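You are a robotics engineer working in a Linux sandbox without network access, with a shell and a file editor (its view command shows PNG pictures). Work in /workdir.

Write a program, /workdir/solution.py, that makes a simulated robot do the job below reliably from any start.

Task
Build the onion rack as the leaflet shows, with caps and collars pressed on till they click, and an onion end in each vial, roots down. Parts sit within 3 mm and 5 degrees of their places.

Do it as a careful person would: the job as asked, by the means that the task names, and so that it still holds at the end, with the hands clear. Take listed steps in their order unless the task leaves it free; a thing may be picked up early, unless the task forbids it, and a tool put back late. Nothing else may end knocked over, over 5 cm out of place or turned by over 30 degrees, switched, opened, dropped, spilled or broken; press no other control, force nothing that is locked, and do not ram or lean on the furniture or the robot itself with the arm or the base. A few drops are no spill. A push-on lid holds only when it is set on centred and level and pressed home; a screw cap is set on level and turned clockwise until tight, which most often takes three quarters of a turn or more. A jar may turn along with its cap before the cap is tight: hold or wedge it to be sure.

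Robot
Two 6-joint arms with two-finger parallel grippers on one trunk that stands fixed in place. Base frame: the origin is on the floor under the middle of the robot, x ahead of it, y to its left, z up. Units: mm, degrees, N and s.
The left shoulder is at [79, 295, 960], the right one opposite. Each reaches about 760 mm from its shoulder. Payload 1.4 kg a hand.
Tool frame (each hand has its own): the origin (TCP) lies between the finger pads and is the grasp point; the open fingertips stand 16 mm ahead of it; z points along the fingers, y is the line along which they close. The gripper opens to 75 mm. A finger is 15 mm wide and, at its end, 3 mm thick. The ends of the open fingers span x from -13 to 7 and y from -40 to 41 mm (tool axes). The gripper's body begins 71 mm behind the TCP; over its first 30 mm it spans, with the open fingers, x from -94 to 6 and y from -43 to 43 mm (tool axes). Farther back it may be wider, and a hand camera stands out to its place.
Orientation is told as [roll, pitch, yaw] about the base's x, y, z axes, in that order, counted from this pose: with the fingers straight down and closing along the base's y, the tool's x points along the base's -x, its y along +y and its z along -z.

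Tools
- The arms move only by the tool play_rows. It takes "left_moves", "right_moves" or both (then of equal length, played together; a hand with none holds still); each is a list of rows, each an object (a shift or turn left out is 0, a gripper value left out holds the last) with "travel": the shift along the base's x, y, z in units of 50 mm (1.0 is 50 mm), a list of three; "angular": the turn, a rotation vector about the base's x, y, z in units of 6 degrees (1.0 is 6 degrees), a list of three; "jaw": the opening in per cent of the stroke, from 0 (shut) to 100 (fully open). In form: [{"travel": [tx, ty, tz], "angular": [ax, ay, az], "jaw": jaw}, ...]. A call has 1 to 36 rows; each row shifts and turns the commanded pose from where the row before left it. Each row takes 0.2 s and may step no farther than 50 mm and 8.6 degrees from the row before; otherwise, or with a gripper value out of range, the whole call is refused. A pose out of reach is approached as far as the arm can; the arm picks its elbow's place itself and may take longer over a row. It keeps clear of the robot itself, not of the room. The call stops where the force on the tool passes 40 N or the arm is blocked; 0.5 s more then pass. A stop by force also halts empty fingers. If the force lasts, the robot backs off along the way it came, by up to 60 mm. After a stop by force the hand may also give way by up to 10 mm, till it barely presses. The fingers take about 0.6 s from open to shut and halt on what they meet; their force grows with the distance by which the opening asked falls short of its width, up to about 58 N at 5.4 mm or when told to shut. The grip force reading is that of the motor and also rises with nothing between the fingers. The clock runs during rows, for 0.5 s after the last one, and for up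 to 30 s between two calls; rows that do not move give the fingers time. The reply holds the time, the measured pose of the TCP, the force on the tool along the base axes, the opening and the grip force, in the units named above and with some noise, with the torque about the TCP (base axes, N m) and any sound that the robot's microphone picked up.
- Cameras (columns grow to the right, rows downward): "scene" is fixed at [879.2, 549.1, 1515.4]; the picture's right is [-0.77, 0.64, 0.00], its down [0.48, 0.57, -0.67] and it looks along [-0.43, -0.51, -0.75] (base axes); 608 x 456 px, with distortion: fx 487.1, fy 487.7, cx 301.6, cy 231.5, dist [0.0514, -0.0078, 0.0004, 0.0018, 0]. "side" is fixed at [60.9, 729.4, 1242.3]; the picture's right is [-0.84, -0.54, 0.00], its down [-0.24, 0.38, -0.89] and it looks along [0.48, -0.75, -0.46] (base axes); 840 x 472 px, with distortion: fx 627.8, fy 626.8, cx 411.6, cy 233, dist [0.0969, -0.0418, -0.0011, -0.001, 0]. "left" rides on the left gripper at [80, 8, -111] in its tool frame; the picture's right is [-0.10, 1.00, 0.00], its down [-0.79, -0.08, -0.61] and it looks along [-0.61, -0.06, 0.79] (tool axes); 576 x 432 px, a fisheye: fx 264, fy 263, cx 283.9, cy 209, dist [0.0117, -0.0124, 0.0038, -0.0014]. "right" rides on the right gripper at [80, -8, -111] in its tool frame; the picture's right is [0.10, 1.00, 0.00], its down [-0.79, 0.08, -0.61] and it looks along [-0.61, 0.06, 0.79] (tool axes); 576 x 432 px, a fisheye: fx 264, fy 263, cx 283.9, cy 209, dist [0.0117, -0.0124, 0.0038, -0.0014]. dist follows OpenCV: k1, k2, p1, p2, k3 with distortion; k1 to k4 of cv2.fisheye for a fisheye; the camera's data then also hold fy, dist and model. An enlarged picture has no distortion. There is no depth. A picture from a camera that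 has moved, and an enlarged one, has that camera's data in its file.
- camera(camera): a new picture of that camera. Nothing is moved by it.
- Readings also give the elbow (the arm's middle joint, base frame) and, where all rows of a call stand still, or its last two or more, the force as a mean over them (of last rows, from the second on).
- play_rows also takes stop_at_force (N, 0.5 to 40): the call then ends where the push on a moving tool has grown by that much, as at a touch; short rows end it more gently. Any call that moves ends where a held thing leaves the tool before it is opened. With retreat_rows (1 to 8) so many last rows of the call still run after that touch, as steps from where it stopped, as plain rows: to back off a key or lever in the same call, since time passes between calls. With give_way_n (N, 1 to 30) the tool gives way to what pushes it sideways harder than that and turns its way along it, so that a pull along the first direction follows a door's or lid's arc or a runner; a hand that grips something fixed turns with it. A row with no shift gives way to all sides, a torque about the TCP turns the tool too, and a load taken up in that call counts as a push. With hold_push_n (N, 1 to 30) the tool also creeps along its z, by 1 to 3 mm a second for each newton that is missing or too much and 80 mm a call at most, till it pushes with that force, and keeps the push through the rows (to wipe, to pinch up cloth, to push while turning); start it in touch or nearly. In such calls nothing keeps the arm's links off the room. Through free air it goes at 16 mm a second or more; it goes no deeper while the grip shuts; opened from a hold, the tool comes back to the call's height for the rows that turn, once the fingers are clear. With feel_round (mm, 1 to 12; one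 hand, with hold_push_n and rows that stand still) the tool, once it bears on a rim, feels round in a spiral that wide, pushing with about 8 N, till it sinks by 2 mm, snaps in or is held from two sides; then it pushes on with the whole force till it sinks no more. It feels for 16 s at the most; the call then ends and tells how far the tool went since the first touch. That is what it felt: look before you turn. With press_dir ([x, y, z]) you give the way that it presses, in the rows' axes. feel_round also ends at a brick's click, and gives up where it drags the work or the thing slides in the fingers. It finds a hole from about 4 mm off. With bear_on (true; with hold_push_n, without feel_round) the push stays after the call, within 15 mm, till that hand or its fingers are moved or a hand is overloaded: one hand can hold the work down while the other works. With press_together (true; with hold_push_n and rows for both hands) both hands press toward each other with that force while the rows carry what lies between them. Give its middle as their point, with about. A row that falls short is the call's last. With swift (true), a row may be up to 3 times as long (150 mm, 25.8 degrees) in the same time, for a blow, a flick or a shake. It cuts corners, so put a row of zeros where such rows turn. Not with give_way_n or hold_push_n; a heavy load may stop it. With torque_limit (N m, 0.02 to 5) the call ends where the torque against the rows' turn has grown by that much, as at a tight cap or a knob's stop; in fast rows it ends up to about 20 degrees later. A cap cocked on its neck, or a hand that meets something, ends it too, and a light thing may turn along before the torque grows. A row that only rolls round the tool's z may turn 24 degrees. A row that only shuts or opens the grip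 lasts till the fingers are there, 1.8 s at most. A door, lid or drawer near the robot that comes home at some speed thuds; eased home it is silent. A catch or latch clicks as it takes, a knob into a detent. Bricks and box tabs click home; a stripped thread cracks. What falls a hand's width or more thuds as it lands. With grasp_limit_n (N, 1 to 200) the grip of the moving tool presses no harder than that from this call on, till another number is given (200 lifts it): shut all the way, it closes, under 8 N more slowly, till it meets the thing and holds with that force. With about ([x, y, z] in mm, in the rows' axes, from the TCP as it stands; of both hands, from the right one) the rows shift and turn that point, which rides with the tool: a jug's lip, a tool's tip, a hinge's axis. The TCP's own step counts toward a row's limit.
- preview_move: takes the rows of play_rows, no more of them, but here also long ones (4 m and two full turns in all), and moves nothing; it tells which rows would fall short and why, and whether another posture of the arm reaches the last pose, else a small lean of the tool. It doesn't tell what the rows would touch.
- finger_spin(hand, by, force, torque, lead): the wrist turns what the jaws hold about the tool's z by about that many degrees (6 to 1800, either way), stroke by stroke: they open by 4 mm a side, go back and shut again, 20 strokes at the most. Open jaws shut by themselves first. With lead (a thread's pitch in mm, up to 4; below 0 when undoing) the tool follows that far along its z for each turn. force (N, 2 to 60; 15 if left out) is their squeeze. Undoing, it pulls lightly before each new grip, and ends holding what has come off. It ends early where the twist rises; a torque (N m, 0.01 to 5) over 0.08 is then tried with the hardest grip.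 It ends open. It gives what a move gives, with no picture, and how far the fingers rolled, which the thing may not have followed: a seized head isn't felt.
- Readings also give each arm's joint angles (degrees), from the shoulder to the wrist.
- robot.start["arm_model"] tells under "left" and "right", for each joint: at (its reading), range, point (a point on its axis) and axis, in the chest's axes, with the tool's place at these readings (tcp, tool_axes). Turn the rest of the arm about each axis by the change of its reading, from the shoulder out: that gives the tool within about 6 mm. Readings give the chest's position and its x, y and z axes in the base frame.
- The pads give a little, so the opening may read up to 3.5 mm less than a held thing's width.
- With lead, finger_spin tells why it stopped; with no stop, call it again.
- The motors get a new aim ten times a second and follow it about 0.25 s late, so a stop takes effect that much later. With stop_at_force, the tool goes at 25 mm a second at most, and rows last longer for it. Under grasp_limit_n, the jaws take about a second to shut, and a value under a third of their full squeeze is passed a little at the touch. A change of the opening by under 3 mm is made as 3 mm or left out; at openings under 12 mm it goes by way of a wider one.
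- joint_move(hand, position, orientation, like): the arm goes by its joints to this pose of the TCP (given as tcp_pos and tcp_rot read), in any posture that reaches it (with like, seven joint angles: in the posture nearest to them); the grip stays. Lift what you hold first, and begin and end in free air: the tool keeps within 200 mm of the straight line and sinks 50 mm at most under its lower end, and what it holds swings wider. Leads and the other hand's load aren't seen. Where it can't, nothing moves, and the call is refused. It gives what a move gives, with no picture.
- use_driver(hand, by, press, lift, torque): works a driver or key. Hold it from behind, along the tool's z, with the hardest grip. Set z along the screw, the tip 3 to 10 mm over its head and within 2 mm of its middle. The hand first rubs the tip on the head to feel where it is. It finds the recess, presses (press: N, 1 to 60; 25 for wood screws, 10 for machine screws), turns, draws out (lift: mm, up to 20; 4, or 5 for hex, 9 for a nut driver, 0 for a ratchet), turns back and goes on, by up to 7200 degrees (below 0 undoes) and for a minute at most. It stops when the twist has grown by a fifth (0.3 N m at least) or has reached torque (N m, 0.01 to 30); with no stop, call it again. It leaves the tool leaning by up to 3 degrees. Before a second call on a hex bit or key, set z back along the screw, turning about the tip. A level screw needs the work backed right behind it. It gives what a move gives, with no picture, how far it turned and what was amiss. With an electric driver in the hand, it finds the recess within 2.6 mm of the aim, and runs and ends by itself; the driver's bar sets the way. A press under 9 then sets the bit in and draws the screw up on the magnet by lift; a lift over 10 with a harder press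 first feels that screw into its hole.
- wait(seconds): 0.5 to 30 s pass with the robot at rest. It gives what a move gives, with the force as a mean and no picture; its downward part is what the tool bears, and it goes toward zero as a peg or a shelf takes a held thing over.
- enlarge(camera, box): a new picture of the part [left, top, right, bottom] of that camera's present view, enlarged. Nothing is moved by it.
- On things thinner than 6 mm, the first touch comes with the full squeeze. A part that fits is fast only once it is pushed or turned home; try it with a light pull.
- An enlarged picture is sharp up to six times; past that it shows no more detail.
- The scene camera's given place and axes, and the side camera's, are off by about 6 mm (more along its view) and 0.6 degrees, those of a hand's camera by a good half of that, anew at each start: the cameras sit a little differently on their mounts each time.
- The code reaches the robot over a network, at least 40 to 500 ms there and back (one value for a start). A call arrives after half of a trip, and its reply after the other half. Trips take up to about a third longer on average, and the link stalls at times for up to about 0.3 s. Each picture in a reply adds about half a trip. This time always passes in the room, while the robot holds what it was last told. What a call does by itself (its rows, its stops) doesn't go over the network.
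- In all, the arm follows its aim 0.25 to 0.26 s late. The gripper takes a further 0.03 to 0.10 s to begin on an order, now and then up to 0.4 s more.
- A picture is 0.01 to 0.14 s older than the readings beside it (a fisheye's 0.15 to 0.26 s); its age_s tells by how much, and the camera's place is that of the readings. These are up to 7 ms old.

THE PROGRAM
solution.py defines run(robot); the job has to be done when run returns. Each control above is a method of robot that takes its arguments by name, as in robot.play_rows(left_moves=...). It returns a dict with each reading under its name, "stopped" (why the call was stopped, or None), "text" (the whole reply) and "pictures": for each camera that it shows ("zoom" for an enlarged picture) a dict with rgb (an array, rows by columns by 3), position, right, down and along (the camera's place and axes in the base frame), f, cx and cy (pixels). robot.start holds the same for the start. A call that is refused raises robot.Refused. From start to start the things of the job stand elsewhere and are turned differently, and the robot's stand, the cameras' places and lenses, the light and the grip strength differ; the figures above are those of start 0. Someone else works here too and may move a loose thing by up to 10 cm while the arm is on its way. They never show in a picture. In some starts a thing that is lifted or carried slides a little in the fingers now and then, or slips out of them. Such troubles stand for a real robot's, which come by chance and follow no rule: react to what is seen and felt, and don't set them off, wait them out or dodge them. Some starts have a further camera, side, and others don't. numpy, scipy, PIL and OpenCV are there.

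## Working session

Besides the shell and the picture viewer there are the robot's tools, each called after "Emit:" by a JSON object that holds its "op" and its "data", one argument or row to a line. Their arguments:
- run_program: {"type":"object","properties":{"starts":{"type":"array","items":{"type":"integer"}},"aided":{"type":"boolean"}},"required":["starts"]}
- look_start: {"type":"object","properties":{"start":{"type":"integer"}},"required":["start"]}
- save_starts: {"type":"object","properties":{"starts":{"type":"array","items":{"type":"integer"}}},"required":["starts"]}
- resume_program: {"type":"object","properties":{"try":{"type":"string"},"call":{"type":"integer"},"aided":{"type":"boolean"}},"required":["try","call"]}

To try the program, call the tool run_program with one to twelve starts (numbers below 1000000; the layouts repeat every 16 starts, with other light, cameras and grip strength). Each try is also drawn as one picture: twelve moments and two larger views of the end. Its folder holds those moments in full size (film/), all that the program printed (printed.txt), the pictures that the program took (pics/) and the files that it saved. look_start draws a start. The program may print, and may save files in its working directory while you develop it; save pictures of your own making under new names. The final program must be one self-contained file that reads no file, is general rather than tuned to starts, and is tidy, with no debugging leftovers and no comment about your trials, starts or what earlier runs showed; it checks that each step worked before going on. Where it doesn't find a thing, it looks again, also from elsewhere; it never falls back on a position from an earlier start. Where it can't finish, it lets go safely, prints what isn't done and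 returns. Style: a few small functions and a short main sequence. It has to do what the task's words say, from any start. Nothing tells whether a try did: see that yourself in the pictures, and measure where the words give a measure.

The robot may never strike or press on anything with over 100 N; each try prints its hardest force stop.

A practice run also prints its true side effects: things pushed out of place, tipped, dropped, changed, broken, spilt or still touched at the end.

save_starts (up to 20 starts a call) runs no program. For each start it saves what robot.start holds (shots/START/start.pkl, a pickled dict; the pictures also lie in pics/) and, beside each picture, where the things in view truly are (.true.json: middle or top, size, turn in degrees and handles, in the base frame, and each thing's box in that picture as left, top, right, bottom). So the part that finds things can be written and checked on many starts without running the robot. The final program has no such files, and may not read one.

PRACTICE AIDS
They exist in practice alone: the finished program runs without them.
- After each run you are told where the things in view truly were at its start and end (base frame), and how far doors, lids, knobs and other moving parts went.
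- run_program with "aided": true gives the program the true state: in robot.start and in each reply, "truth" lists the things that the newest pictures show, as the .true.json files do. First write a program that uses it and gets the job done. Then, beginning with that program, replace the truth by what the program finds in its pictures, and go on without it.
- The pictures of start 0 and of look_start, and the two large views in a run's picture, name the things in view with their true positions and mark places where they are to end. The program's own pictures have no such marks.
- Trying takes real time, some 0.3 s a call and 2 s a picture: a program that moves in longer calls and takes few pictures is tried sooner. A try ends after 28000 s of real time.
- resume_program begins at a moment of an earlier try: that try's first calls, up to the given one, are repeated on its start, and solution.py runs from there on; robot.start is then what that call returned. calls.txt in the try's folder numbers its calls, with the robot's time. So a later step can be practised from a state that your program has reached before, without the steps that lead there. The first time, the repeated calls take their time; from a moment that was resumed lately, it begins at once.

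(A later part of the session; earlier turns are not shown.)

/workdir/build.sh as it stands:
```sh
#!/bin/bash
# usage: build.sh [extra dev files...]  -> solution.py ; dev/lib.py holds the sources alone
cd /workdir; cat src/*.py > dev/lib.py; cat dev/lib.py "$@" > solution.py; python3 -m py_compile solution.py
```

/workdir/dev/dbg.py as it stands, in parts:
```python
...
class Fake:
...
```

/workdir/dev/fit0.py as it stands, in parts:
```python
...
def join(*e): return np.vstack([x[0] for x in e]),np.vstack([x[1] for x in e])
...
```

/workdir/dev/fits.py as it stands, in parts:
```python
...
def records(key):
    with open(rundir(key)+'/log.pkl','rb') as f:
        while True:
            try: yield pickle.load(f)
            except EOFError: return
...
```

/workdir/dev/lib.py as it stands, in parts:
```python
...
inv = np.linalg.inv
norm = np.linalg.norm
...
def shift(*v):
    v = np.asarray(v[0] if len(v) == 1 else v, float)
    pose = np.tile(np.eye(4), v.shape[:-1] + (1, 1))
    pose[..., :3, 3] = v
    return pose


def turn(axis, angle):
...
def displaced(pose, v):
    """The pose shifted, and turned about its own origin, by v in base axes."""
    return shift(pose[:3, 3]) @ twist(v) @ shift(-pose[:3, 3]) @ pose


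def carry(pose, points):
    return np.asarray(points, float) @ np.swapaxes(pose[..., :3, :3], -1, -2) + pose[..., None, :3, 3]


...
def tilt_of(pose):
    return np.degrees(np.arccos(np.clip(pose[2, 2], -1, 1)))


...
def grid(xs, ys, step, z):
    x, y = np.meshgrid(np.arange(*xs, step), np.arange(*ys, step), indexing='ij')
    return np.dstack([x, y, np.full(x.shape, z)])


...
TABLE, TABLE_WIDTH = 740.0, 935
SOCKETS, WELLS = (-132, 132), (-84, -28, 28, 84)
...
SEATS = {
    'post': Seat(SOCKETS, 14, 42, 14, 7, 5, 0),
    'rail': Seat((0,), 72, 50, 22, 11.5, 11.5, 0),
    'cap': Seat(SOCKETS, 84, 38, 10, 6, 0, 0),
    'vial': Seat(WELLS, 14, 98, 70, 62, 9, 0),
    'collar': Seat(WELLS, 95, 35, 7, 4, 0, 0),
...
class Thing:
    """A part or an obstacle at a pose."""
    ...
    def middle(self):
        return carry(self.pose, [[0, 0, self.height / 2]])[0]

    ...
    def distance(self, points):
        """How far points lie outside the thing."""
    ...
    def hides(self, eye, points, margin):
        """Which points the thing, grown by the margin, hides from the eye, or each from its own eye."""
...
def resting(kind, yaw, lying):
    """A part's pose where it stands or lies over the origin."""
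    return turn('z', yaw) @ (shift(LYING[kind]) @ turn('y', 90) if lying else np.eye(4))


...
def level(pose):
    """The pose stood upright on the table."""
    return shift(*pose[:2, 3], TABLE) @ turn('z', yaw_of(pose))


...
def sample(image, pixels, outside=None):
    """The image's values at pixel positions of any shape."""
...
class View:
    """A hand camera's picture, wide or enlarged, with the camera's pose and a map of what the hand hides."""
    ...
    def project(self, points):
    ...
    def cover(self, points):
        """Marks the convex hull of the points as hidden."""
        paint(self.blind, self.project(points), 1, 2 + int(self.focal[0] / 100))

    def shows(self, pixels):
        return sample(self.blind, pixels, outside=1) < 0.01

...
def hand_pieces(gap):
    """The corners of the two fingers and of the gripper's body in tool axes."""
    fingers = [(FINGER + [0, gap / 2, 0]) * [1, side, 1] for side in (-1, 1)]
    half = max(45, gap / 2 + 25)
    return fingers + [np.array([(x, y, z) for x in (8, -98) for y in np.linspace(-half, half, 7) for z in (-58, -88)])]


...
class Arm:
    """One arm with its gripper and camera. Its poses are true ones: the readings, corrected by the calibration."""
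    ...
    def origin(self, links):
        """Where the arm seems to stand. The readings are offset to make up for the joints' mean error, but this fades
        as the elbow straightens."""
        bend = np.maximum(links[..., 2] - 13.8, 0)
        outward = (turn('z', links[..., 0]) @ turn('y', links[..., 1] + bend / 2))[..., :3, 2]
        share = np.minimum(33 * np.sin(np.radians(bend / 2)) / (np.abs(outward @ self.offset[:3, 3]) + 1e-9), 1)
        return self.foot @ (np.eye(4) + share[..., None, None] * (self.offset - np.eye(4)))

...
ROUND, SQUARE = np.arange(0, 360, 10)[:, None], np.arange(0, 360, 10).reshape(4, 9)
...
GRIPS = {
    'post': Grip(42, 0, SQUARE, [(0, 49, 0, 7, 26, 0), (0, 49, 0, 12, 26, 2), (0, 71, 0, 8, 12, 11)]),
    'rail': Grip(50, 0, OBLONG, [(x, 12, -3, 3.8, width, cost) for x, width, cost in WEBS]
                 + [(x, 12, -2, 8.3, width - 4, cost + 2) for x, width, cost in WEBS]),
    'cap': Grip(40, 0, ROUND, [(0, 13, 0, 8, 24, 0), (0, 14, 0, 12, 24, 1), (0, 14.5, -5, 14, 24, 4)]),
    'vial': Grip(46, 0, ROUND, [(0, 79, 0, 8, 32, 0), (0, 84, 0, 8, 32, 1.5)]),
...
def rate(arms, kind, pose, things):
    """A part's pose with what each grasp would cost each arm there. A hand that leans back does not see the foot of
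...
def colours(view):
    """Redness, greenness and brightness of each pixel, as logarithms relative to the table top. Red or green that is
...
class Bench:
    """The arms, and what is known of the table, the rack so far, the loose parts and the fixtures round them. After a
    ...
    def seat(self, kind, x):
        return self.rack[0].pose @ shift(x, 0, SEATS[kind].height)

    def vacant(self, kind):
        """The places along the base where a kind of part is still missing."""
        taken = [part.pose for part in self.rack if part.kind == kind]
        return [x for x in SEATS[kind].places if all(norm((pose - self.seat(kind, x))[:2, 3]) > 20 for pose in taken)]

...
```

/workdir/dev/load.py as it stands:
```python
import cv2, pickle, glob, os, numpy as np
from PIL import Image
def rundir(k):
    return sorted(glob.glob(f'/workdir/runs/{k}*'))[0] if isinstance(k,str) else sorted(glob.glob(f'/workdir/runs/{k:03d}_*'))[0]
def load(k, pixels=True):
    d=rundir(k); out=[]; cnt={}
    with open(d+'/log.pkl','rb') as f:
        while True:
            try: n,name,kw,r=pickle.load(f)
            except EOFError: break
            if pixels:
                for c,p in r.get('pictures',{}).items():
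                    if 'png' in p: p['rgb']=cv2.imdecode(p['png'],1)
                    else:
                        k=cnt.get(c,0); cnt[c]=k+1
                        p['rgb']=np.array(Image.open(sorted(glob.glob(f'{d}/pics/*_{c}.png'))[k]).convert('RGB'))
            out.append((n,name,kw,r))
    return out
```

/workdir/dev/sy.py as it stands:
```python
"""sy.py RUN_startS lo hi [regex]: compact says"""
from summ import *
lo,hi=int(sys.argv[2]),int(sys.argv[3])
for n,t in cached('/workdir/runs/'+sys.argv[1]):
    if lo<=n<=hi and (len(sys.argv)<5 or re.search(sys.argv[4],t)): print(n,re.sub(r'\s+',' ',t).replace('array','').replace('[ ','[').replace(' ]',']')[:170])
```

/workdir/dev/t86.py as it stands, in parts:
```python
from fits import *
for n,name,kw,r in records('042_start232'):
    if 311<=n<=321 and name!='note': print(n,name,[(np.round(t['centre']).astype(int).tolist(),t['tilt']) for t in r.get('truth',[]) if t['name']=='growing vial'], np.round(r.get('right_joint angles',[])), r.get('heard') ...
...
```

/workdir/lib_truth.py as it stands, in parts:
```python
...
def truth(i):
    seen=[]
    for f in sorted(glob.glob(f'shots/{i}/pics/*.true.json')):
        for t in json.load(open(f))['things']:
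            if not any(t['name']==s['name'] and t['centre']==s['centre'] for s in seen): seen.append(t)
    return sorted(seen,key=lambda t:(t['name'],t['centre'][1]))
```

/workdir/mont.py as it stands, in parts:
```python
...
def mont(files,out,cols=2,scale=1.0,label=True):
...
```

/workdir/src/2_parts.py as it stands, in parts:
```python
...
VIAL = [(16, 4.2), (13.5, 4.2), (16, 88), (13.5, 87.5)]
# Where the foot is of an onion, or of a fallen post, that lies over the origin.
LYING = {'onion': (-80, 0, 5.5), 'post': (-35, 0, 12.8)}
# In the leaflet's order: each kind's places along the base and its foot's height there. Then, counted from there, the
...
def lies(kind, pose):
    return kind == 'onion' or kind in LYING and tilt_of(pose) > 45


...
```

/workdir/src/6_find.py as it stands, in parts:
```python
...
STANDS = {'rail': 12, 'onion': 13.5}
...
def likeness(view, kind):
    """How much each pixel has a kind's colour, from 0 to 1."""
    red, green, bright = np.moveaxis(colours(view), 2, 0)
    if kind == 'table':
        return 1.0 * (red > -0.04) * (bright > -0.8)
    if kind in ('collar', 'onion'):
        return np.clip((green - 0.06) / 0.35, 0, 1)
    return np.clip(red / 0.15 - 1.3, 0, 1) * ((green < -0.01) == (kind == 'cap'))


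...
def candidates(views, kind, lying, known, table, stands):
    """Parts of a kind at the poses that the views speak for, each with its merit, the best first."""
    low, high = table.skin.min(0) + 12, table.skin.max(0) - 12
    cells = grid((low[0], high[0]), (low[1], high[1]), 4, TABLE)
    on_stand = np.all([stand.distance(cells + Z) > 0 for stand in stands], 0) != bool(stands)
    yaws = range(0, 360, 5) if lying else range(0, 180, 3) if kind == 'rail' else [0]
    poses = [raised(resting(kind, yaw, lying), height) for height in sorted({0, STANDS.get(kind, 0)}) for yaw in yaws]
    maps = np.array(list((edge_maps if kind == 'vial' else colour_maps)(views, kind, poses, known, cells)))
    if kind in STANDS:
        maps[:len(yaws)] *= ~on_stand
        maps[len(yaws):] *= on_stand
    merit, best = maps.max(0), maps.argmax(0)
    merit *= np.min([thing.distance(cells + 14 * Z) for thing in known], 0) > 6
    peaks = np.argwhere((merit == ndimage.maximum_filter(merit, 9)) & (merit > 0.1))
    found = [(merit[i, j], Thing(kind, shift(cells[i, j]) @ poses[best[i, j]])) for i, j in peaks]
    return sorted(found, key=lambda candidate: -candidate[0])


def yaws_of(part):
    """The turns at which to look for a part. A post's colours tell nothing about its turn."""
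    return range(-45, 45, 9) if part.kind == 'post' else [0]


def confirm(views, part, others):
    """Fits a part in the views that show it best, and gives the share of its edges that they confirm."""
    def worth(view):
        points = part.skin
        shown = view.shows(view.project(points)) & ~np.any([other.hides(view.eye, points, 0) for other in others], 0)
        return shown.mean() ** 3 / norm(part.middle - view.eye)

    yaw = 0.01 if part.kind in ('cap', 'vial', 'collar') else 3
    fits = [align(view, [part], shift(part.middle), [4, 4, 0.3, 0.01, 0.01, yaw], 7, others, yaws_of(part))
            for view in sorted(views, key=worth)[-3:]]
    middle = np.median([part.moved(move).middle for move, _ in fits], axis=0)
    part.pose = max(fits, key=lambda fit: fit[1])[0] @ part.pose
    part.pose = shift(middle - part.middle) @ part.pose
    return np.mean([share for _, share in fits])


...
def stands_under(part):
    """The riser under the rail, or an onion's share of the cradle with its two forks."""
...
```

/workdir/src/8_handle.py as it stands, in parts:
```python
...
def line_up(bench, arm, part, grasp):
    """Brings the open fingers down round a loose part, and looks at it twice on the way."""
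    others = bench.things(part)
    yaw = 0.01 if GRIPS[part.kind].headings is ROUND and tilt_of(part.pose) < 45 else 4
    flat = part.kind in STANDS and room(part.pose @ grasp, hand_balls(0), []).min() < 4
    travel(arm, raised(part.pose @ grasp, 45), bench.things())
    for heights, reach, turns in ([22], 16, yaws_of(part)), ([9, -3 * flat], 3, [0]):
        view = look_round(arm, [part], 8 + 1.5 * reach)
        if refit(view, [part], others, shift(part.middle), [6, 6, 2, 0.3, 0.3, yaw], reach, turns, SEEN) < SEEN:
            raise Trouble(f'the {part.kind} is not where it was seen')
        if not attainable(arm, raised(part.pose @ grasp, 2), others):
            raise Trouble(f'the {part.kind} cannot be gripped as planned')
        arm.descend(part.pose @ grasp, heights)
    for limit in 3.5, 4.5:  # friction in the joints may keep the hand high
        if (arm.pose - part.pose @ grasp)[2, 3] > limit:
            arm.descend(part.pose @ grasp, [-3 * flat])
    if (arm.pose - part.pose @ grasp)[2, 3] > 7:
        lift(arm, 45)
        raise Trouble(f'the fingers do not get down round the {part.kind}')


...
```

View /tmp/m1.png

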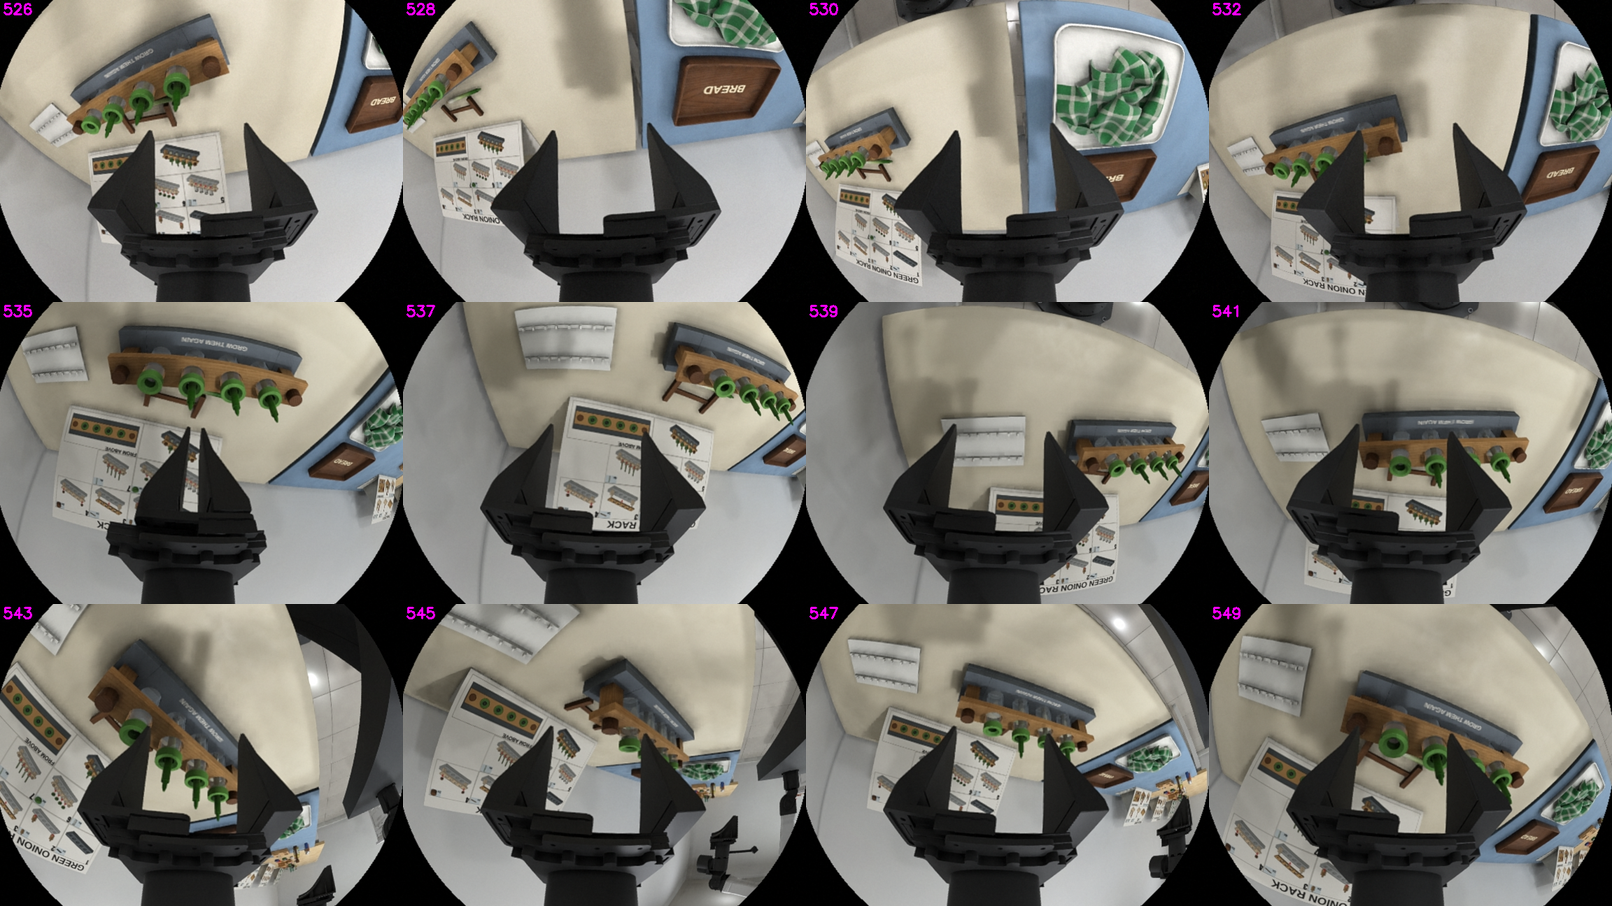

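```bash
cd /workdir/dev && export OMP_NUM_THREADS=1 OPENBLAS_NUM_THREADS=1 && cat > st.py <<'E'
"""state(key, which): the bench, with calibrated arms, and the views of a logged take_stock"""
from fits import *
import lib
KINDS={'slate base':'base','square post':'post','vial rail':'rail','growing vial':'vial','green onion end':'onion','post cap':'cap','vial collar':'collar'}
def state(key,which):
    pics={}; k=0; cal={}; first=None; truth={}
    for n,name,kw,r in records(key):
        if name=='start':
            st=r
            for p in st['pictures'].values(): p['rgb']=cv2.imdecode(p['png'],1)
        if name=='camera': pics[n]=r['pictures'][kw['camera']]; truth[n]=r.get('truth',[])
        if name=='note' and kw.get('what')=='cal': cal[kw['side']]=kw
        if name=='note' and kw.get('what')=='stock':
            first=first or kw
            if k==which: break
            k+=1
    views=[]
    for num,pose,tool,gap in kw['views']:
        p=pics[num]; p['rgb']=cv2.imdecode(p['png'],1); v=View(p); v.pose=pose; v.number=num; v.truth=truth[num]; views.append(v)
        for piece in hand_pieces(gap): v.cover(carry(tool,piece))
    things=[Thing(*t) for t in kw['things']]
    b=Bench(Fake(st)); b.rack=things[:kw['rack']]; b.table=Thing('table',*kw['table'])
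    b.loose=[t for t in things[kw['rack']:] if t.kind in SEATS]; b.fixtures=[t for t in things[kw['rack']:] if t.kind not in SEATS]
    b.first=[Thing(*t) for t in first['things']]; b.call=n
    for a in b.arms:
        c=cal[a.side]; a.zero,a.flex,a.mount,a.foot,a.offset=c['zero'],c['flex'],c['mount'],c['foot'],c['offset']
    return b,views
E
cat > t95.py <<'E'
from st import *
ims=[]
for key,which,nums in (('045_start326',3,(528,537)),('045_start327',2,None)):
    b,views=state(key,which); rail=[t for t in b.first if t.kind=='rail'][0]; P=level(rail.pose)
    G=grid((-150,150),(-75,75),.4,12); pts=carry(P,G.reshape(-1,3)).reshape(G.shape)
    vs=[v for v in views if v.number in nums] if nums else sorted(views,key=lambda v:-(v.shows(v.project(pts[::20,::20]))&~np.any([t.hides(v.eye,pts[::20,::20].reshape(-1,3),0) for t in b.rack],0).reshape(pts[::20,::20].shape[:2])).mean()/norm(v.eye-P[:3,3]))[:2]
    for v in vs:
        im=np.ascontiguousarray(sample(v.rgb,v.project(pts)).transpose(1,0,2))
        for x in range(-140,150,20): cv2.line(im,(int((x+150)/.4),0),(int((x+150)/.4),12),(255,0,0),1); cv2.putText(im,str(x),(int((x+150)/.4)-12,26),0,.4,(255,0,0))
        for y in range(-60,70,20): cv2.line(im,(0,int((y+75)/.4)),(12,int((y+75)/.4)),(255,0,0),1); cv2.putText(im,str(y),(14,int((y+75)/.4)+4),0,.4,(255,0,0))
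        ims.append(im)
    print(key,b.call,[(t.kind,t.middle.round()) for t in b.loose])
mont(ims,'/tmp/m1.png',2,1)
E
python3 t95.py
```

```text
045_start326 553 [('onion', array([537., -38., 745.]))]
045_start327 341 [('collar', array([ 343., -196.,  750.])), ('collar', array([ 388., -404.,  750.])), ('collar', array([ 366., -264.,  750.])), ('collar', array([ 677., -292.,  749.])), ('onion', array([ 540., -329.,  759.])), ('onion', array([ 540., -289.,  759.])), ('onion', array([ 540., -249.,  759.])), ('onion', array([ 541., -209.,  759.]))]
```

View /tmp/m1.png

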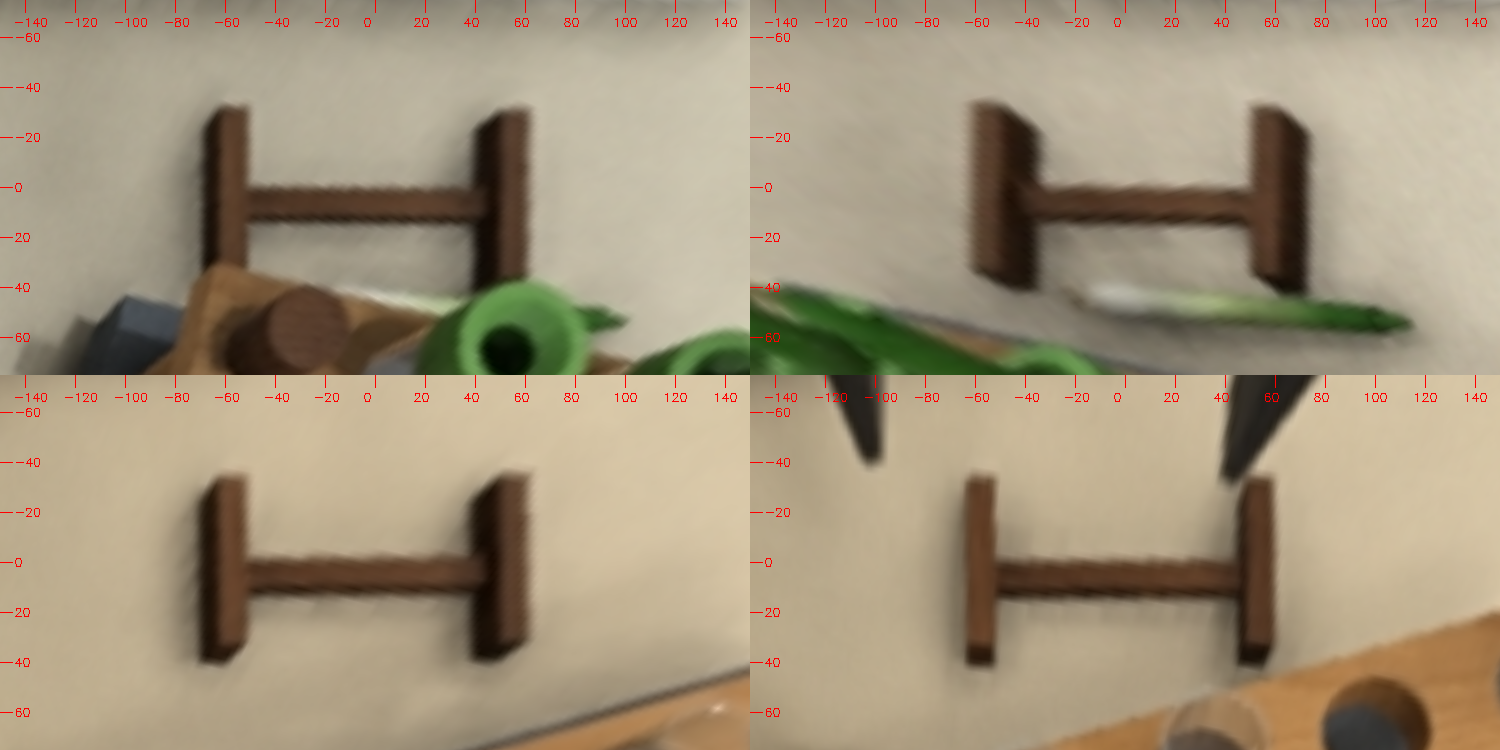

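```bash
cd /workdir/dev && export OMP_NUM_THREADS=1 OPENBLAS_NUM_THREADS=1 && cat > t96.py <<'E'
from st import *
ims=[]
for key,which in (('045_start327',1),('042_start232',2),('043_start249',3)):
    b,views=state(key,which)
    T=[t for v in views for t in v.truth if t['name']=='growing vial' and t['tilt']>45]
    print(key,b.call,len(views),[(t['centre'],t['yaw'],t['tilt']) for t in T[:1]+T[-1:]], [(t.kind,t.middle.round()) for t in b.loose if t.kind=='vial'])
    c=np.array(T[-1]['centre'],float)
    for v in sorted(views,key=lambda v:norm(v.eye-c)+1000*(1-v.shows(v.project(c[None]))[0]))[:5]:
        u,w=v.project(c); im=cv2.getRectSubPix(v.rgb,(150,150),(float(u),float(w))); im=cv2.resize(im,None,fx=2,fy=2,interpolation=cv2.INTER_CUBIC); cv2.putText(im,'%d %.0f'%(v.number,norm(v.eye-c)),(4,20),0,.6,(255,0,255),2); ims.append(im)
mont(ims,'/tmp/m1.png',5,1)
E
python3 t96.py; python3 sy.py 045_start327 180 200 . | cut -c1-170
```

```text
045_start327 235 20 [([501.0, 329.0, 756.0], -171.0, 90), ([501.0, 329.0, 756.0], -171.0, 90)] [('vial', array([349., 264., 784.])), ('vial', array([639., 207., 784.]))]
042_start232 349 13 [([423.0, -59.0, 756.0], 112.0, 90), ([423.0, -59.0, 756.0], 112.0, 90)] []
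043_start249 376 14 [([358.0, 382.0, 756.0], -89.0, 90), ([358.0, 382.0, 756.0], -89.0, 90)] []
180  enter True h 58.1 [0.6 -0.2 58.1 0. 0.1 -0.] F [-4.1, 1.4, -0.2] gap 30.8 clicks 0 true (([0. , 1.5, 57.]), 0)
181  sink True h 2.4 [0.1 0.6 2.4 0. 0.1 0.1] F [3.6, -1.9, 4.5] gap 30.8 clicks 0 true (([-0.6, 1.3, 3.]), 0)
185  CHECK vial 0.96 [0.3 0.1 0.8 0.1 0.2 0.] true (([1.4, 1.3, 0.]), 0) calls 1 ok
185 PLAN vial left final [489 415 783] -> [455 -10 754] cost 3.9 pitch 18>18 hold [-2.3 -0.8 91.6] t=369 cpu 1
193  picked: moved [-0.9 -2.7 -0.4] share 0.85 gap 30.4 load [0.3 0. 0.5] true (([0.6, 1.2, -0.1]), 1)
194 STOP stopped in row 6 (left hand): the held thing left the tool; 
194 TROUBLE the vial slipped out of the fingers
```

View /tmp/m1.png

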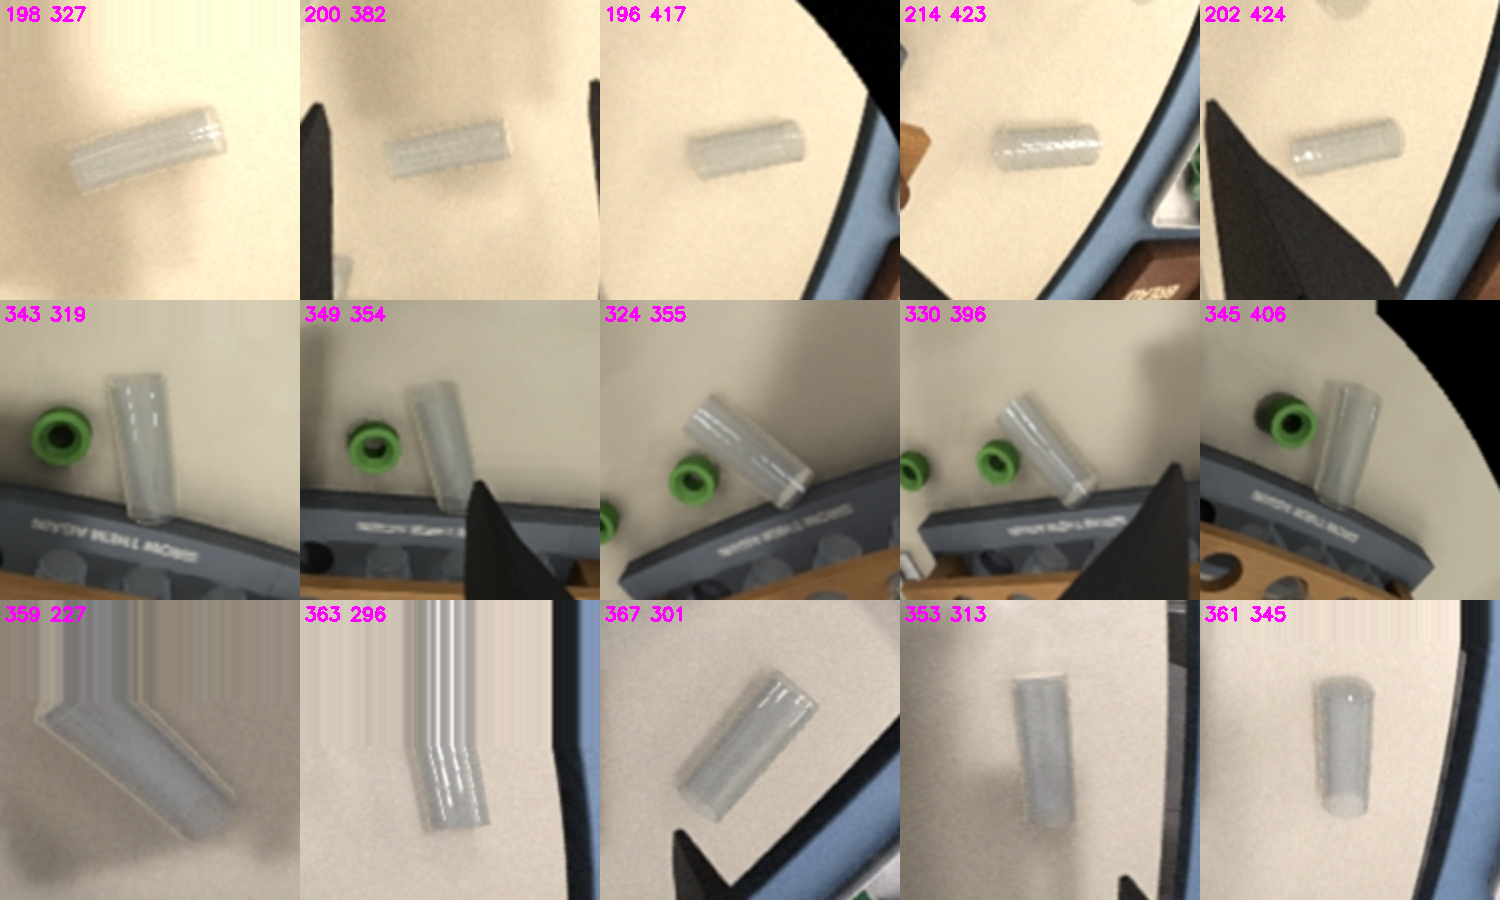

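```bash
cd /workdir/dev && export OMP_NUM_THREADS=1 OPENBLAS_NUM_THREADS=1 && cat exp_fall.py && ls *resum* exp_* 2>/dev/null; cat > t97.py <<'E'
from st import *
for key,which in (('045_start327',1),('042_start232',2),('043_start249',3)):
    b,views=state(key,which)
    T=[t for v in views for t in v.truth if t['name']=='growing vial' and t['tilt']>45][-1]; c=np.array(T['centre'],float); a=turn('z',T['yaw']+90)[:3,0]; s=turn('z',T['yaw'])[:3,0]
    print(key)
    for v in sorted(views,key=lambda v:norm(v.eye-c)+1000*(1-v.shows(v.project(c[None]))[0]))[:6]:
        P=np.array([c+u*a+w*s for u in range(-30,31,10) for w in (-6,0,6)]); Q=np.array([c+u*a+w*s for u in range(-30,31,10) for w in (-40,40)])
        print('  ',v.number,np.median(sample(colours(v),v.project(P)),0),np.median(sample(colours(v),v.project(Q)),0),np.median(sample(v.rgb,v.project(Q)),0))
E
python3 t97.py
```

```text
_pick = pick
def pick(bench, arm, part, grasp):
    _pick(bench, arm, part, grasp)
    if part.kind == 'post' and tilt_of(part.pose) < 45 and _dbg.setdefault('falls', 0) < 2:
        _dbg['falls'] += 1
        axis = turn('z', 25 * arm.robot.n)[:3, 0]
        for sign in 1, -1:
            pose = displaced(arm.pose, np.r_[0, 0, -8, sign * 32 * axis])
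            if arm.solve(pose)[1] > 0 and room(pose, hand_balls(60), bench.things()).min() > 5:
                arm.glide(pose, 15)
                break
        arm.load = None
        arm.play([arm.target] * 4, gap=60)
        lift(arm, 40)
        raise Trouble('the post was dropped on purpose')


_install = install
def install(bench, kind):
    if kind == 'post':
        _install(bench, kind)
exp_fall.py
exp_miss.py
exp_onion.py
exp_perch.py
exp_perch2.py
exp_rail.py
045_start327
   198 [-0.13 -0.01  0.06] [-0.01  0.    0.2 ] [245.5 224.  188. ]
   200 [-0.12 -0.01  0.02] [-0.   -0.    0.09] [219.  198.  165.5]
   196 [-0.12 -0.01  0.05] [-0.02 -0.01  0.22] [254. 234. 199.]
   214 [-0.15 -0.01  0.15] [-0.02 -0.01  0.24] [252. 232. 198.]
   202 [-0.11 -0.01  0.08] [-0.02 -0.    0.23] [247.5 229.5 195.5]
   233 [-0.1  -0.    0.18] [-0.02 -0.    0.23] [237.5 220.  186. ]
042_start232
   343 [-0.1  -0.01 -0.19] [ 0.   -0.   -0.24] [155. 147. 127.]
   349 [-0.1  -0.01 -0.21] [ 0.    0.   -0.19] [147.5 140.5 121.5]
   324 [-0.13 -0.01 -0.25] [ 0.04  0.   -0.45] [122.  117.5  97.5]
   330 [-0.13 -0.01 -0.13] [ 0.    0.   -0.22] [153.  151.5 125.5]
   345 [-0.08 -0.   -0.09] [-0.   -0.   -0.09] [149.5 142.5 124. ]
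   336 [-0.12 -0.01  0.03] [ 0.    0.   -0.09] [135.5 133.  111. ]
043_start249
   359 [-0.13 -0.01 -0.12] [ 0.02  0.   -0.1 ] [142.5 132.5 120. ]
   363 [-0.13 -0.01  0.24] [-0.03 -0.    0.33] [213. 200. 187.]
   367 [-0.11 -0.    0.01] [-0.02 -0.    0.2 ] [197.5 188.  173. ]
   353 [-0.13 -0.01  0.03] [-0.02 -0.    0.25] [210.  197.  182.5]
   361 [-0.12 -0.01  0.04] [-0.01 -0.    0.22] [228.  213.5 195.5]
   355 [-0.1 -0.   0.1] [-0.01 -0.    0.27] [215.5 203.5 188.5]
```

```bash
cd /workdir && python3 - <<'E'
def sub(p,old,new):
    s=open(p).read(); assert s.count(old)==1,(p,old,s.count(old)); open(p,'w').write(s.replace(old,new))
sub('src/2_parts.py','''# Where the foot is of an onion, or of a fallen post, that lies over the origin.
LYING = {'onion': (-80, 0, 5.5), 'post': (-35, 0, 12.8)}''','''# Where the foot is of an onion, or of a fallen post or vial, that lies over the origin.
LYING = {'onion': (-80, 0, 5.5), 'post': (-35, 0, 12.8), 'vial': (-44, 0, 16)}''')
sub('src/6_find.py','''    if kind in ('collar', 'onion'):
''','''    if kind == 'vial':
        return np.clip(-red / 0.06 - 0.5, 0, 1) * (bright > -0.6)
    if kind in ('collar', 'onion'):
''')
sub('src/6_find.py','''    maps = np.array(list((edge_maps if kind == 'vial' else colour_maps)(views, kind, poses, known, cells)))
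''','''    clear = kind == 'vial' and not lying
    maps = np.array(list((edge_maps if clear else colour_maps)(views, kind, poses, known, cells)))
''')
sub('src/6_find.py','''    yaw = 0.01 if part.kind in ('cap', 'vial', 'collar') else 3
''','''    yaw = 0.01 if stands_round(part) else 3
''')
sub('src/6_find.py','''def yaws_of(part):''','''def stands_round(part):
    return GRIPS[part.kind].headings is ROUND and not lies(part.kind, part.pose)


def yaws_of(part):''')
sub('src/8_handle.py','''    yaw = 0.01 if GRIPS[part.kind].headings is ROUND and tilt_of(part.pose) < 45 else 4
''','''    yaw = 0.01 if stands_round(part) else 4
''')
E
./build.sh && cd dev && export OMP_NUM_THREADS=1 OPENBLAS_NUM_THREADS=1 && cat > t98.py <<'E'
from st import *
import time
def flip(p): return Thing(p.kind,displaced(p.pose@shift(0,0,44),[0,0,0,0,0,180])@shift(0,0,-44))
for key,whichs in (('045_start327',(1,2,3,4,5)),('042_start232',(2,3,4,5)),('043_start249',(3,4,5,6))):
  for which in whichs:
    b,views=state(key,which)
    T=[t for v in views for t in v.truth if t['name']=='growing vial' and t['tilt']>45][-1]; c=np.array(T['centre'],float)
    known=b.rack+[t for t in b.fixtures if t.kind=='leaflet']+[t for t in b.loose if t.kind!='vial']; stands=[t for t in b.fixtures if t.kind=='stand']
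    t0=time.time(); C=candidates(views,'vial',True,known,b.table,stands)[:5]; o=[]
    for m,p in C:
        s=confirm(views,p,known); d=norm((p.middle-c)[:2]); txt='%.2fx%.2f:%.0f'%(m,s,d)
        if d<20:
            q=flip(p); txt+=' dir %.0f flip %.2f'%(np.degrees(np.arctan2(p.pose[1,2],p.pose[0,2])),confirm(views,q,known))
        o.append(txt)
    print(key,which,len(views),' | '.join(o),'%.0fs'%(time.time()-t0),flush=True)
E
timeout 560 python3 t98.py
```

```text
045_start327 1 20 0.75x0.50:2 dir 100 flip 0.51 | 0.47x0.39:639 | 0.46x0.40:603 | 0.45x0.36:522 | 0.45x0.49:640 2s
045_start327 2 13 0.80x0.49:1 dir 100 flip 0.52 | 0.49x0.39:637 | 0.48x0.48:627 | 0.47x0.39:640 | 0.45x0.40:600 2s
045_start327 3 14 0.80x0.49:1 dir 99 flip 0.51 | 0.55x0.42:638 | 0.53x0.43:594 | 0.47x0.47:555 | 0.47x0.43:553 2s
045_start327 4 14 0.81x0.48:2 dir 100 flip 0.49 | 0.49x0.34:521 | 0.48x0.41:638 | 0.47x0.39:520 | 0.47x0.42:601 2s
045_start327 5 14 0.75x0.47:5 dir 100 flip 0.49 | 0.49x0.40:638 | 0.48x0.43:601 | 0.47x0.40:598 | 0.46x0.39:641 2s
042_start232 2 13 0.64x0.52:3 dir -157 flip 0.48 | 0.53x0.42:351 | 0.51x0.43:337 | 0.50x0.41:298 | 0.47x0.38:385 2s
042_start232 3 14 0.64x0.45:4 dir 21 flip 0.51 | 0.53x0.44:336 | 0.52x0.42:353 | 0.49x0.46:301 | 0.47x0.41:320 2s
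042_start232 4 14 0.59x0.50:3 dir 22 flip 0.57 | 0.44x0.37:384 | 0.44x0.40:265 | 0.43x0.40:333 | 0.42x0.42:298 2s
042_start232 5 14 0.59x0.54:3 dir 23 flip 0.59 | 0.44x0.47:266 | 0.41x0.45:282 | 0.38x0.39:281 | 0.37x0.44:295 2s
043_start249 3 14 0.77x0.50:3 dir 1 flip 0.54 | 0.49x0.43:705 | 0.49x0.41:698 | 0.44x0.45:663 | 0.40x0.45:654 2s
043_start249 4 13 0.76x0.51:3 dir 4 flip 0.55 | 0.47x0.38:627 | 0.46x0.39:660 | 0.46x0.40:701 | 0.46x0.40:702 2s
043_start249 5 14 0.76x0.52:1 dir 4 flip 0.54 | 0.45x0.43:659 | 0.45x0.43:653 | 0.43x0.40:687 | 0.43x0.43:699 2s
043_start249 6 14 0.77x0.50:3 dir 1 flip 0.51 | 0.47x0.42:697 | 0.47x0.45:707 | 0.45x0.47:665 | 0.44x0.35:576 2s
```

```bash
cd /workdir && python3 - <<'E'
def sub(p,old,new):
    s=open(p).read(); assert s.count(old)==1,(p,old,s.count(old)); open(p,'w').write(s.replace(old,new))
sub('src/6_find.py','''        return np.clip(-red / 0.06 - 0.5, 0, 1) * (bright > -0.6)
''','''        return np.clip(2 - np.abs(red + 0.115) / 0.035, 0, 1) * (bright > -0.6)
''')
E
./build.sh && cd dev && export OMP_NUM_THREADS=1 OPENBLAS_NUM_THREADS=1 && (timeout 280 python3 t98.py | cut -c1-130 > /tmp/o1.txt &) ; cd /workdir/dev; cat > t99.py <<'E'
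"""share of random lying onions round the rack and cradle that some hand can grip"""
from st import *
import copy
def benches():
    c='/tmp/benches.pkl'
    if not os.path.exists(c):
        B=[]
        for s in 322,332,333,334,335,321,323,324,325,326,329:
            for which in range(1,5):
                b,_=state('045_start%d'%s,which)
                if any(t.kind=='onion' for t in b.rack): break
            B.append((s,[(t.kind,t.pose,t.solids) for t in b.rack],[(t.kind,t.pose,t.solids) for t in b.first],[(t.kind,t.pose,t.solids) for t in b.fixtures],(b.table.pose,b.table.solids),[{k:v for k,v in a.__dict__.items() if k not in('robot','reply')} for a in b.arms]))
        pickle.dump(B,open(c,'wb'))
    for s,rack,first,fix,table,arms in pickle.load(open(c,'rb')):
        b=Bench.__new__(Bench); b.arms=[]
        for d in arms: a=Arm.__new__(Arm); a.__dict__.update(d); b.arms.append(a)
        b.rack=[Thing(*t) for t in rack]; b.first=[Thing(*t) for t in first]; b.loose=[]; b.table=Thing('table',*table); b.focus=None
        b.fixtures=[Thing(*t) for t in fix if t[0] not in('stand','fork')]+[x for p in b.first if p.kind in STANDS for x in stands_under(p)]
        for x in b.vacant('onion')[1:]: b.rack.append(Thing('onion',b.seat('onion',x)))
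        yield s,b
def samples(b,count,seed):
    rng=np.random.default_rng(seed); on=[t for t in b.first if t.kind=='onion']; rail=level([t for t in b.first if t.kind=='rail'][0].pose)
    solid=b.rack+[t for t in b.fixtures if t.kind in('leaflet','wall','platform')]+[x for p in on for x in stands_under(p)]+[Thing('r',rail@shift(x,0,0),[(6,34,0,0,12)]) for x in(-56,56)]+[Thing('r',rail,[(56,6,0,0,4)])]
    while count:
        u=rng.uniform(.2,1.1); c=(1-u)*on[rng.integers(len(on))].middle+u*b.seat('onion',WELLS[rng.integers(4)])[:3,3]+rng.normal(size=3)*55
        p=Thing('onion',shift(*c[:2],TABLE)@resting('onion',rng.uniform(0,360),True))
        if min(t.distance(p.skin).min() for t in solid)>0: count-=1; yield p
if __name__=='__main__':
    import time; tot=[]; t0=time.time()
    for s,b in benches():
        r=[]
        for p in samples(b,int(sys.argv[1]),s):
            st=rate(b.arms,'onion',p.pose,b.things()); c=min(x.min() for x in st.costs.values()); r.append(c)
            if not np.isfinite(c) and '-v' in sys.argv: print('  ',s,p.middle[:2].round(),'dir %.0f'%np.degrees(np.arctan2(p.pose[1,2],p.pose[0,2])),'in rack',carry(inv(b.rack[0].pose),[p.middle])[0][:2].round(),'near',sorted((round(t.distance(p.skin).min()),t.kind) for t in b.things())[:2])
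        tot+=r
    print('feasible %.2f, under 30: %.2f'%(np.isfinite(tot).mean(),(np.array(tot)<30).mean()),len(tot),'%.0fs'%(time.time()-t0))
E
sed -i '2i import os' t99.py; timeout 560 python3 t99.py 20 -v | cut -c1-150 | tail -50; cat /tmp/o1.txt
```

```text
   322 [ 560. -248.] dir -41 in rack [ -94. -110.] near [(-2, 'stand'), (7, 'base')]
   322 [ 511. -269.] dir 72 in rack [-119.  -63.] near [(3, 'stand'), (7, 'base')]
   322 [ 580. -250.] dir 36 in rack [ -95. -130.] near [(-2, 'stand'), (31, 'base')]
   322 [ 513. -234.] dir -108 in rack [-85. -63.] near [(1, 'stand'), (2, 'base')]
   322 [ 401. -344.] dir 35 in rack [-204.   40.] near [(6, 'base'), (18, 'post')]
   322 [ 559. -275.] dir 50 in rack [-121. -111.] near [(-2, 'stand'), (12, 'stand')]
   322 [ 607. -266.] dir 145 in rack [-108. -159.] near [(-2, 'stand'), (31, 'stand')]
   322 [ 528. -101.] dir 75 in rack [ 49. -65.] near [(4, 'base'), (6, 'stand')]
   322 [ 570. -171.] dir -168 in rack [ -16. -113.] near [(-2, 'stand'), (3, 'base')]
   332 [602.  34.] dir -57 in rack [  89. -102.] near [(-2, 'stand'), (19, 'base')]
   332 [ 632. -210.] dir -171 in rack [-156. -122.] near [(-2, 'stand'), (13, 'base')]
   332 [ 495. -243.] dir 163 in rack [-183.   16.] near [(0, 'stand'), (15, 'base')]
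   332 [ 567. -101.] dir -81 in rack [-44. -62.] near [(5, 'base'), (8, 'stand')]
   333 [501.  54.] dir -151 in rack [152.  45.] near [(0, 'base'), (24, 'post')]
   333 [ 647. -212.] dir -39 in rack [ -75. -156.] near [(-1, 'stand'), (48, 'base')]
   333 [ 691. -189.] dir 151 in rack [ -44. -193.] near [(-2, 'stand'), (32, 'leaflet')]
   333 [ 632. -207.] dir 142 in rack [ -74. -139.] near [(4, 'stand'), (33, 'base')]
   333 [ 420. -230.] dir -92 in rack [-143.   63.] near [(12, 'base'), (45, 'post')]
   333 [ 483. -295.] dir -157 in rack [-192.  -13.] near [(3, 'stand'), (9, 'base')]
   334 [ 478. -272.] dir -1 in rack [-177.    4.] near [(0, 'stand'), (12, 'base')]
   334 [ 540. -135.] dir 100 in rack [-46. -71.] near [(17, 'base'), (50, 'vial')]
   334 [ 633. -205.] dir 101 in rack [-124. -156.] near [(-2, 'stand'), (78, 'leaflet')]
   334 [409. -42.] dir 94 in rack [58. 52.] near [(1, 'base'), (32, 'vial')]
   335 [ 461. -279.] dir 24 in rack [-157.  -50.] near [(6, 'base'), (29, 'post')]
   321 [ 383. -280.] dir -166 in rack [-184.   34.] near [(6, 'base'), (18, 'stand')]
   321 [486. -69.] dir 84 in rack [ 30. -61.] near [(7, 'base'), (37, 'stand')]
   323 [ 528. -286.] dir 52 in rack [-157.  -48.] near [(2, 'base'), (24, 'stand')]
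   323 [ 420. -203.] dir 93 in rack [-78.  62.] near [(7, 'base'), (40, 'post')]
   323 [ 556. -176.] dir -110 in rack [-46. -73.] near [(-1, 'stand'), (7, 'base')]
   323 [ 611. -175.] dir -80 in rack [ -44. -128.] near [(-2, 'stand'), (54, 'leaflet')]
   323 [ 651. -320.] dir -56 in rack [-187. -173.] near [(9, 'stand'), (22, 'leaflet')]
   324 [474. -94.] dir -90 in rack [ 27. -58.] near [(7, 'base'), (29, 'stand')]
   324 [ 455. -303.] dir 24 in rack [-181.  -32.] near [(16, 'base'), (24, 'stand')]
   325 [614. -43.] dir 92 in rack [ 20. -57.] near [(1, 'base'), (18, 'stand')]
   325 [ 733. -228.] dir -87 in rack [-153. -194.] near [(13, 'leaflet'), (18, 'stand')]
   325 [ 659. -221.] dir -40 in rack [-153. -120.] near [(4, 'stand'), (17, 'base')]
   325 [ 691. -209.] dir 84 in rack [-138. -151.] near [(1, 'stand'), (11, 'stand')]
   325 [500. -30.] dir 76 in rack [21. 57.] near [(1, 'base'), (32, 'vial')]
   325 [ 605. -154.] dir 93 in rack [-92. -59.] near [(1, 'base'), (8, 'stand')]
   325 [644. -83.] dir -85 in rack [-17. -91.] near [(-2, 'stand'), (28, 'base')]
   325 [ 469. -199.] dir -24 in rack [-151.   72.] near [(0, 'base'), (4, 'stand')]
   325 [ 649. -148.] dir -106 in rack [ -82. -102.] near [(-2, 'stand'), (17, 'stand')]
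   325 [581. 131.] dir 13 in rack [189.  -6.] near [(14, 'base'), (28, 'stand')]
   325 [ 553. -221.] dir -4 in rack [-164.  -14.] near [(1, 'stand'), (4, 'base')]
   326 [ 597. -154.] dir -172 in rack [-131. -128.] near [(-2, 'stand'), (7, 'leaflet')]
   326 [ 510. -210.] dir 52 in rack [-175.  -34.] near [(-2, 'stand'), (6, 'base')]
   326 [ 527. -195.] dir 96 in rack [-163.  -53.] near [(2, 'stand'), (4, 'base')]
   329 [478. -38.] dir -97 in rack [-49. -68.] near [(11, 'base'), (38, 'stand')]
   329 [352.  53.] dir -81 in rack [45. 57.] near [(0, 'base'), (33, 'vial')]
feasible 0.78, under 30: 0.77 220 95s
045_start327 1 20 0.67x0.50:2 dir 100 flip 0.51 | 0.48x0.39:639 | 0.46x0.39:601 | 0.46x0.49:640 | 0.45x0.43:598 2s
045_start327 2 13 0.76x0.49:1 dir 100 flip 0.52 | 0.49x0.39:637 | 0.49x0.48:627 | 0.47x0.40:640 | 0.45x0.40:600 2s
045_start327 3 14 0.76x0.49:1 dir 99 flip 0.51 | 0.55x0.38:639 | 0.54x0.47:601 | 0.47x0.47:555 | 0.47x0.50:595 2s
045_start327 4 14 0.76x0.48:2 dir 100 flip 0.49 | 0.49x0.34:521 | 0.48x0.39:637 | 0.47x0.39:520 | 0.47x0.42:601 2s
045_start327 5 14 0.65x0.47:5 dir 100 flip 0.49 | 0.49x0.40:638 | 0.48x0.41:601 | 0.48x0.40:598 | 0.46x0.40:644 2s
042_start232 2 13 0.63x0.47:5 dir 23 flip 0.52 | 0.53x0.42:351 | 0.51x0.43:337 | 0.50x0.41:298 | 0.48x0.43:386 2s
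042_start232 3 14 0.63x0.45:4 dir 21 flip 0.52 | 0.53x0.44:336 | 0.52x0.42:353 | 0.50x0.46:302 | 0.47x0.42:318 2s
042_start232 4 14 0.58x0.50:3 dir 22 flip 0.57 | 0.44x0.38:386 | 0.44x0.40:333 | 0.44x0.40:265 | 0.42x0.39:298 2s
042_start232 5 14 0.58x0.54:3 dir 23 flip 0.59 | 0.45x0.47:266 | 0.42x0.45:282 | 0.38x0.39:281 | 0.38x0.44:294 2s
043_start249 3 14 0.79x0.54:3 dir -178 flip 0.50 | 0.49x0.43:705 | 0.49x0.41:698 | 0.44x0.45:663 | 0.40x0.45:654 2s
043_start249 4 13 0.77x0.50:3 dir 3 flip 0.55 | 0.47x0.38:627 | 0.46x0.39:660 | 0.46x0.40:701 | 0.46x0.40:702 2s
043_start249 5 14 0.78x0.52:1 dir 4 flip 0.54 | 0.45x0.43:659 | 0.45x0.43:653 | 0.43x0.43:688 | 0.43x0.43:699 2s
043_start249 6 14 0.80x0.50:3 dir 1 flip 0.51 | 0.47x0.39:698 | 0.47x0.45:707 | 0.45x0.47:665 | 0.44x0.35:576 2s
```

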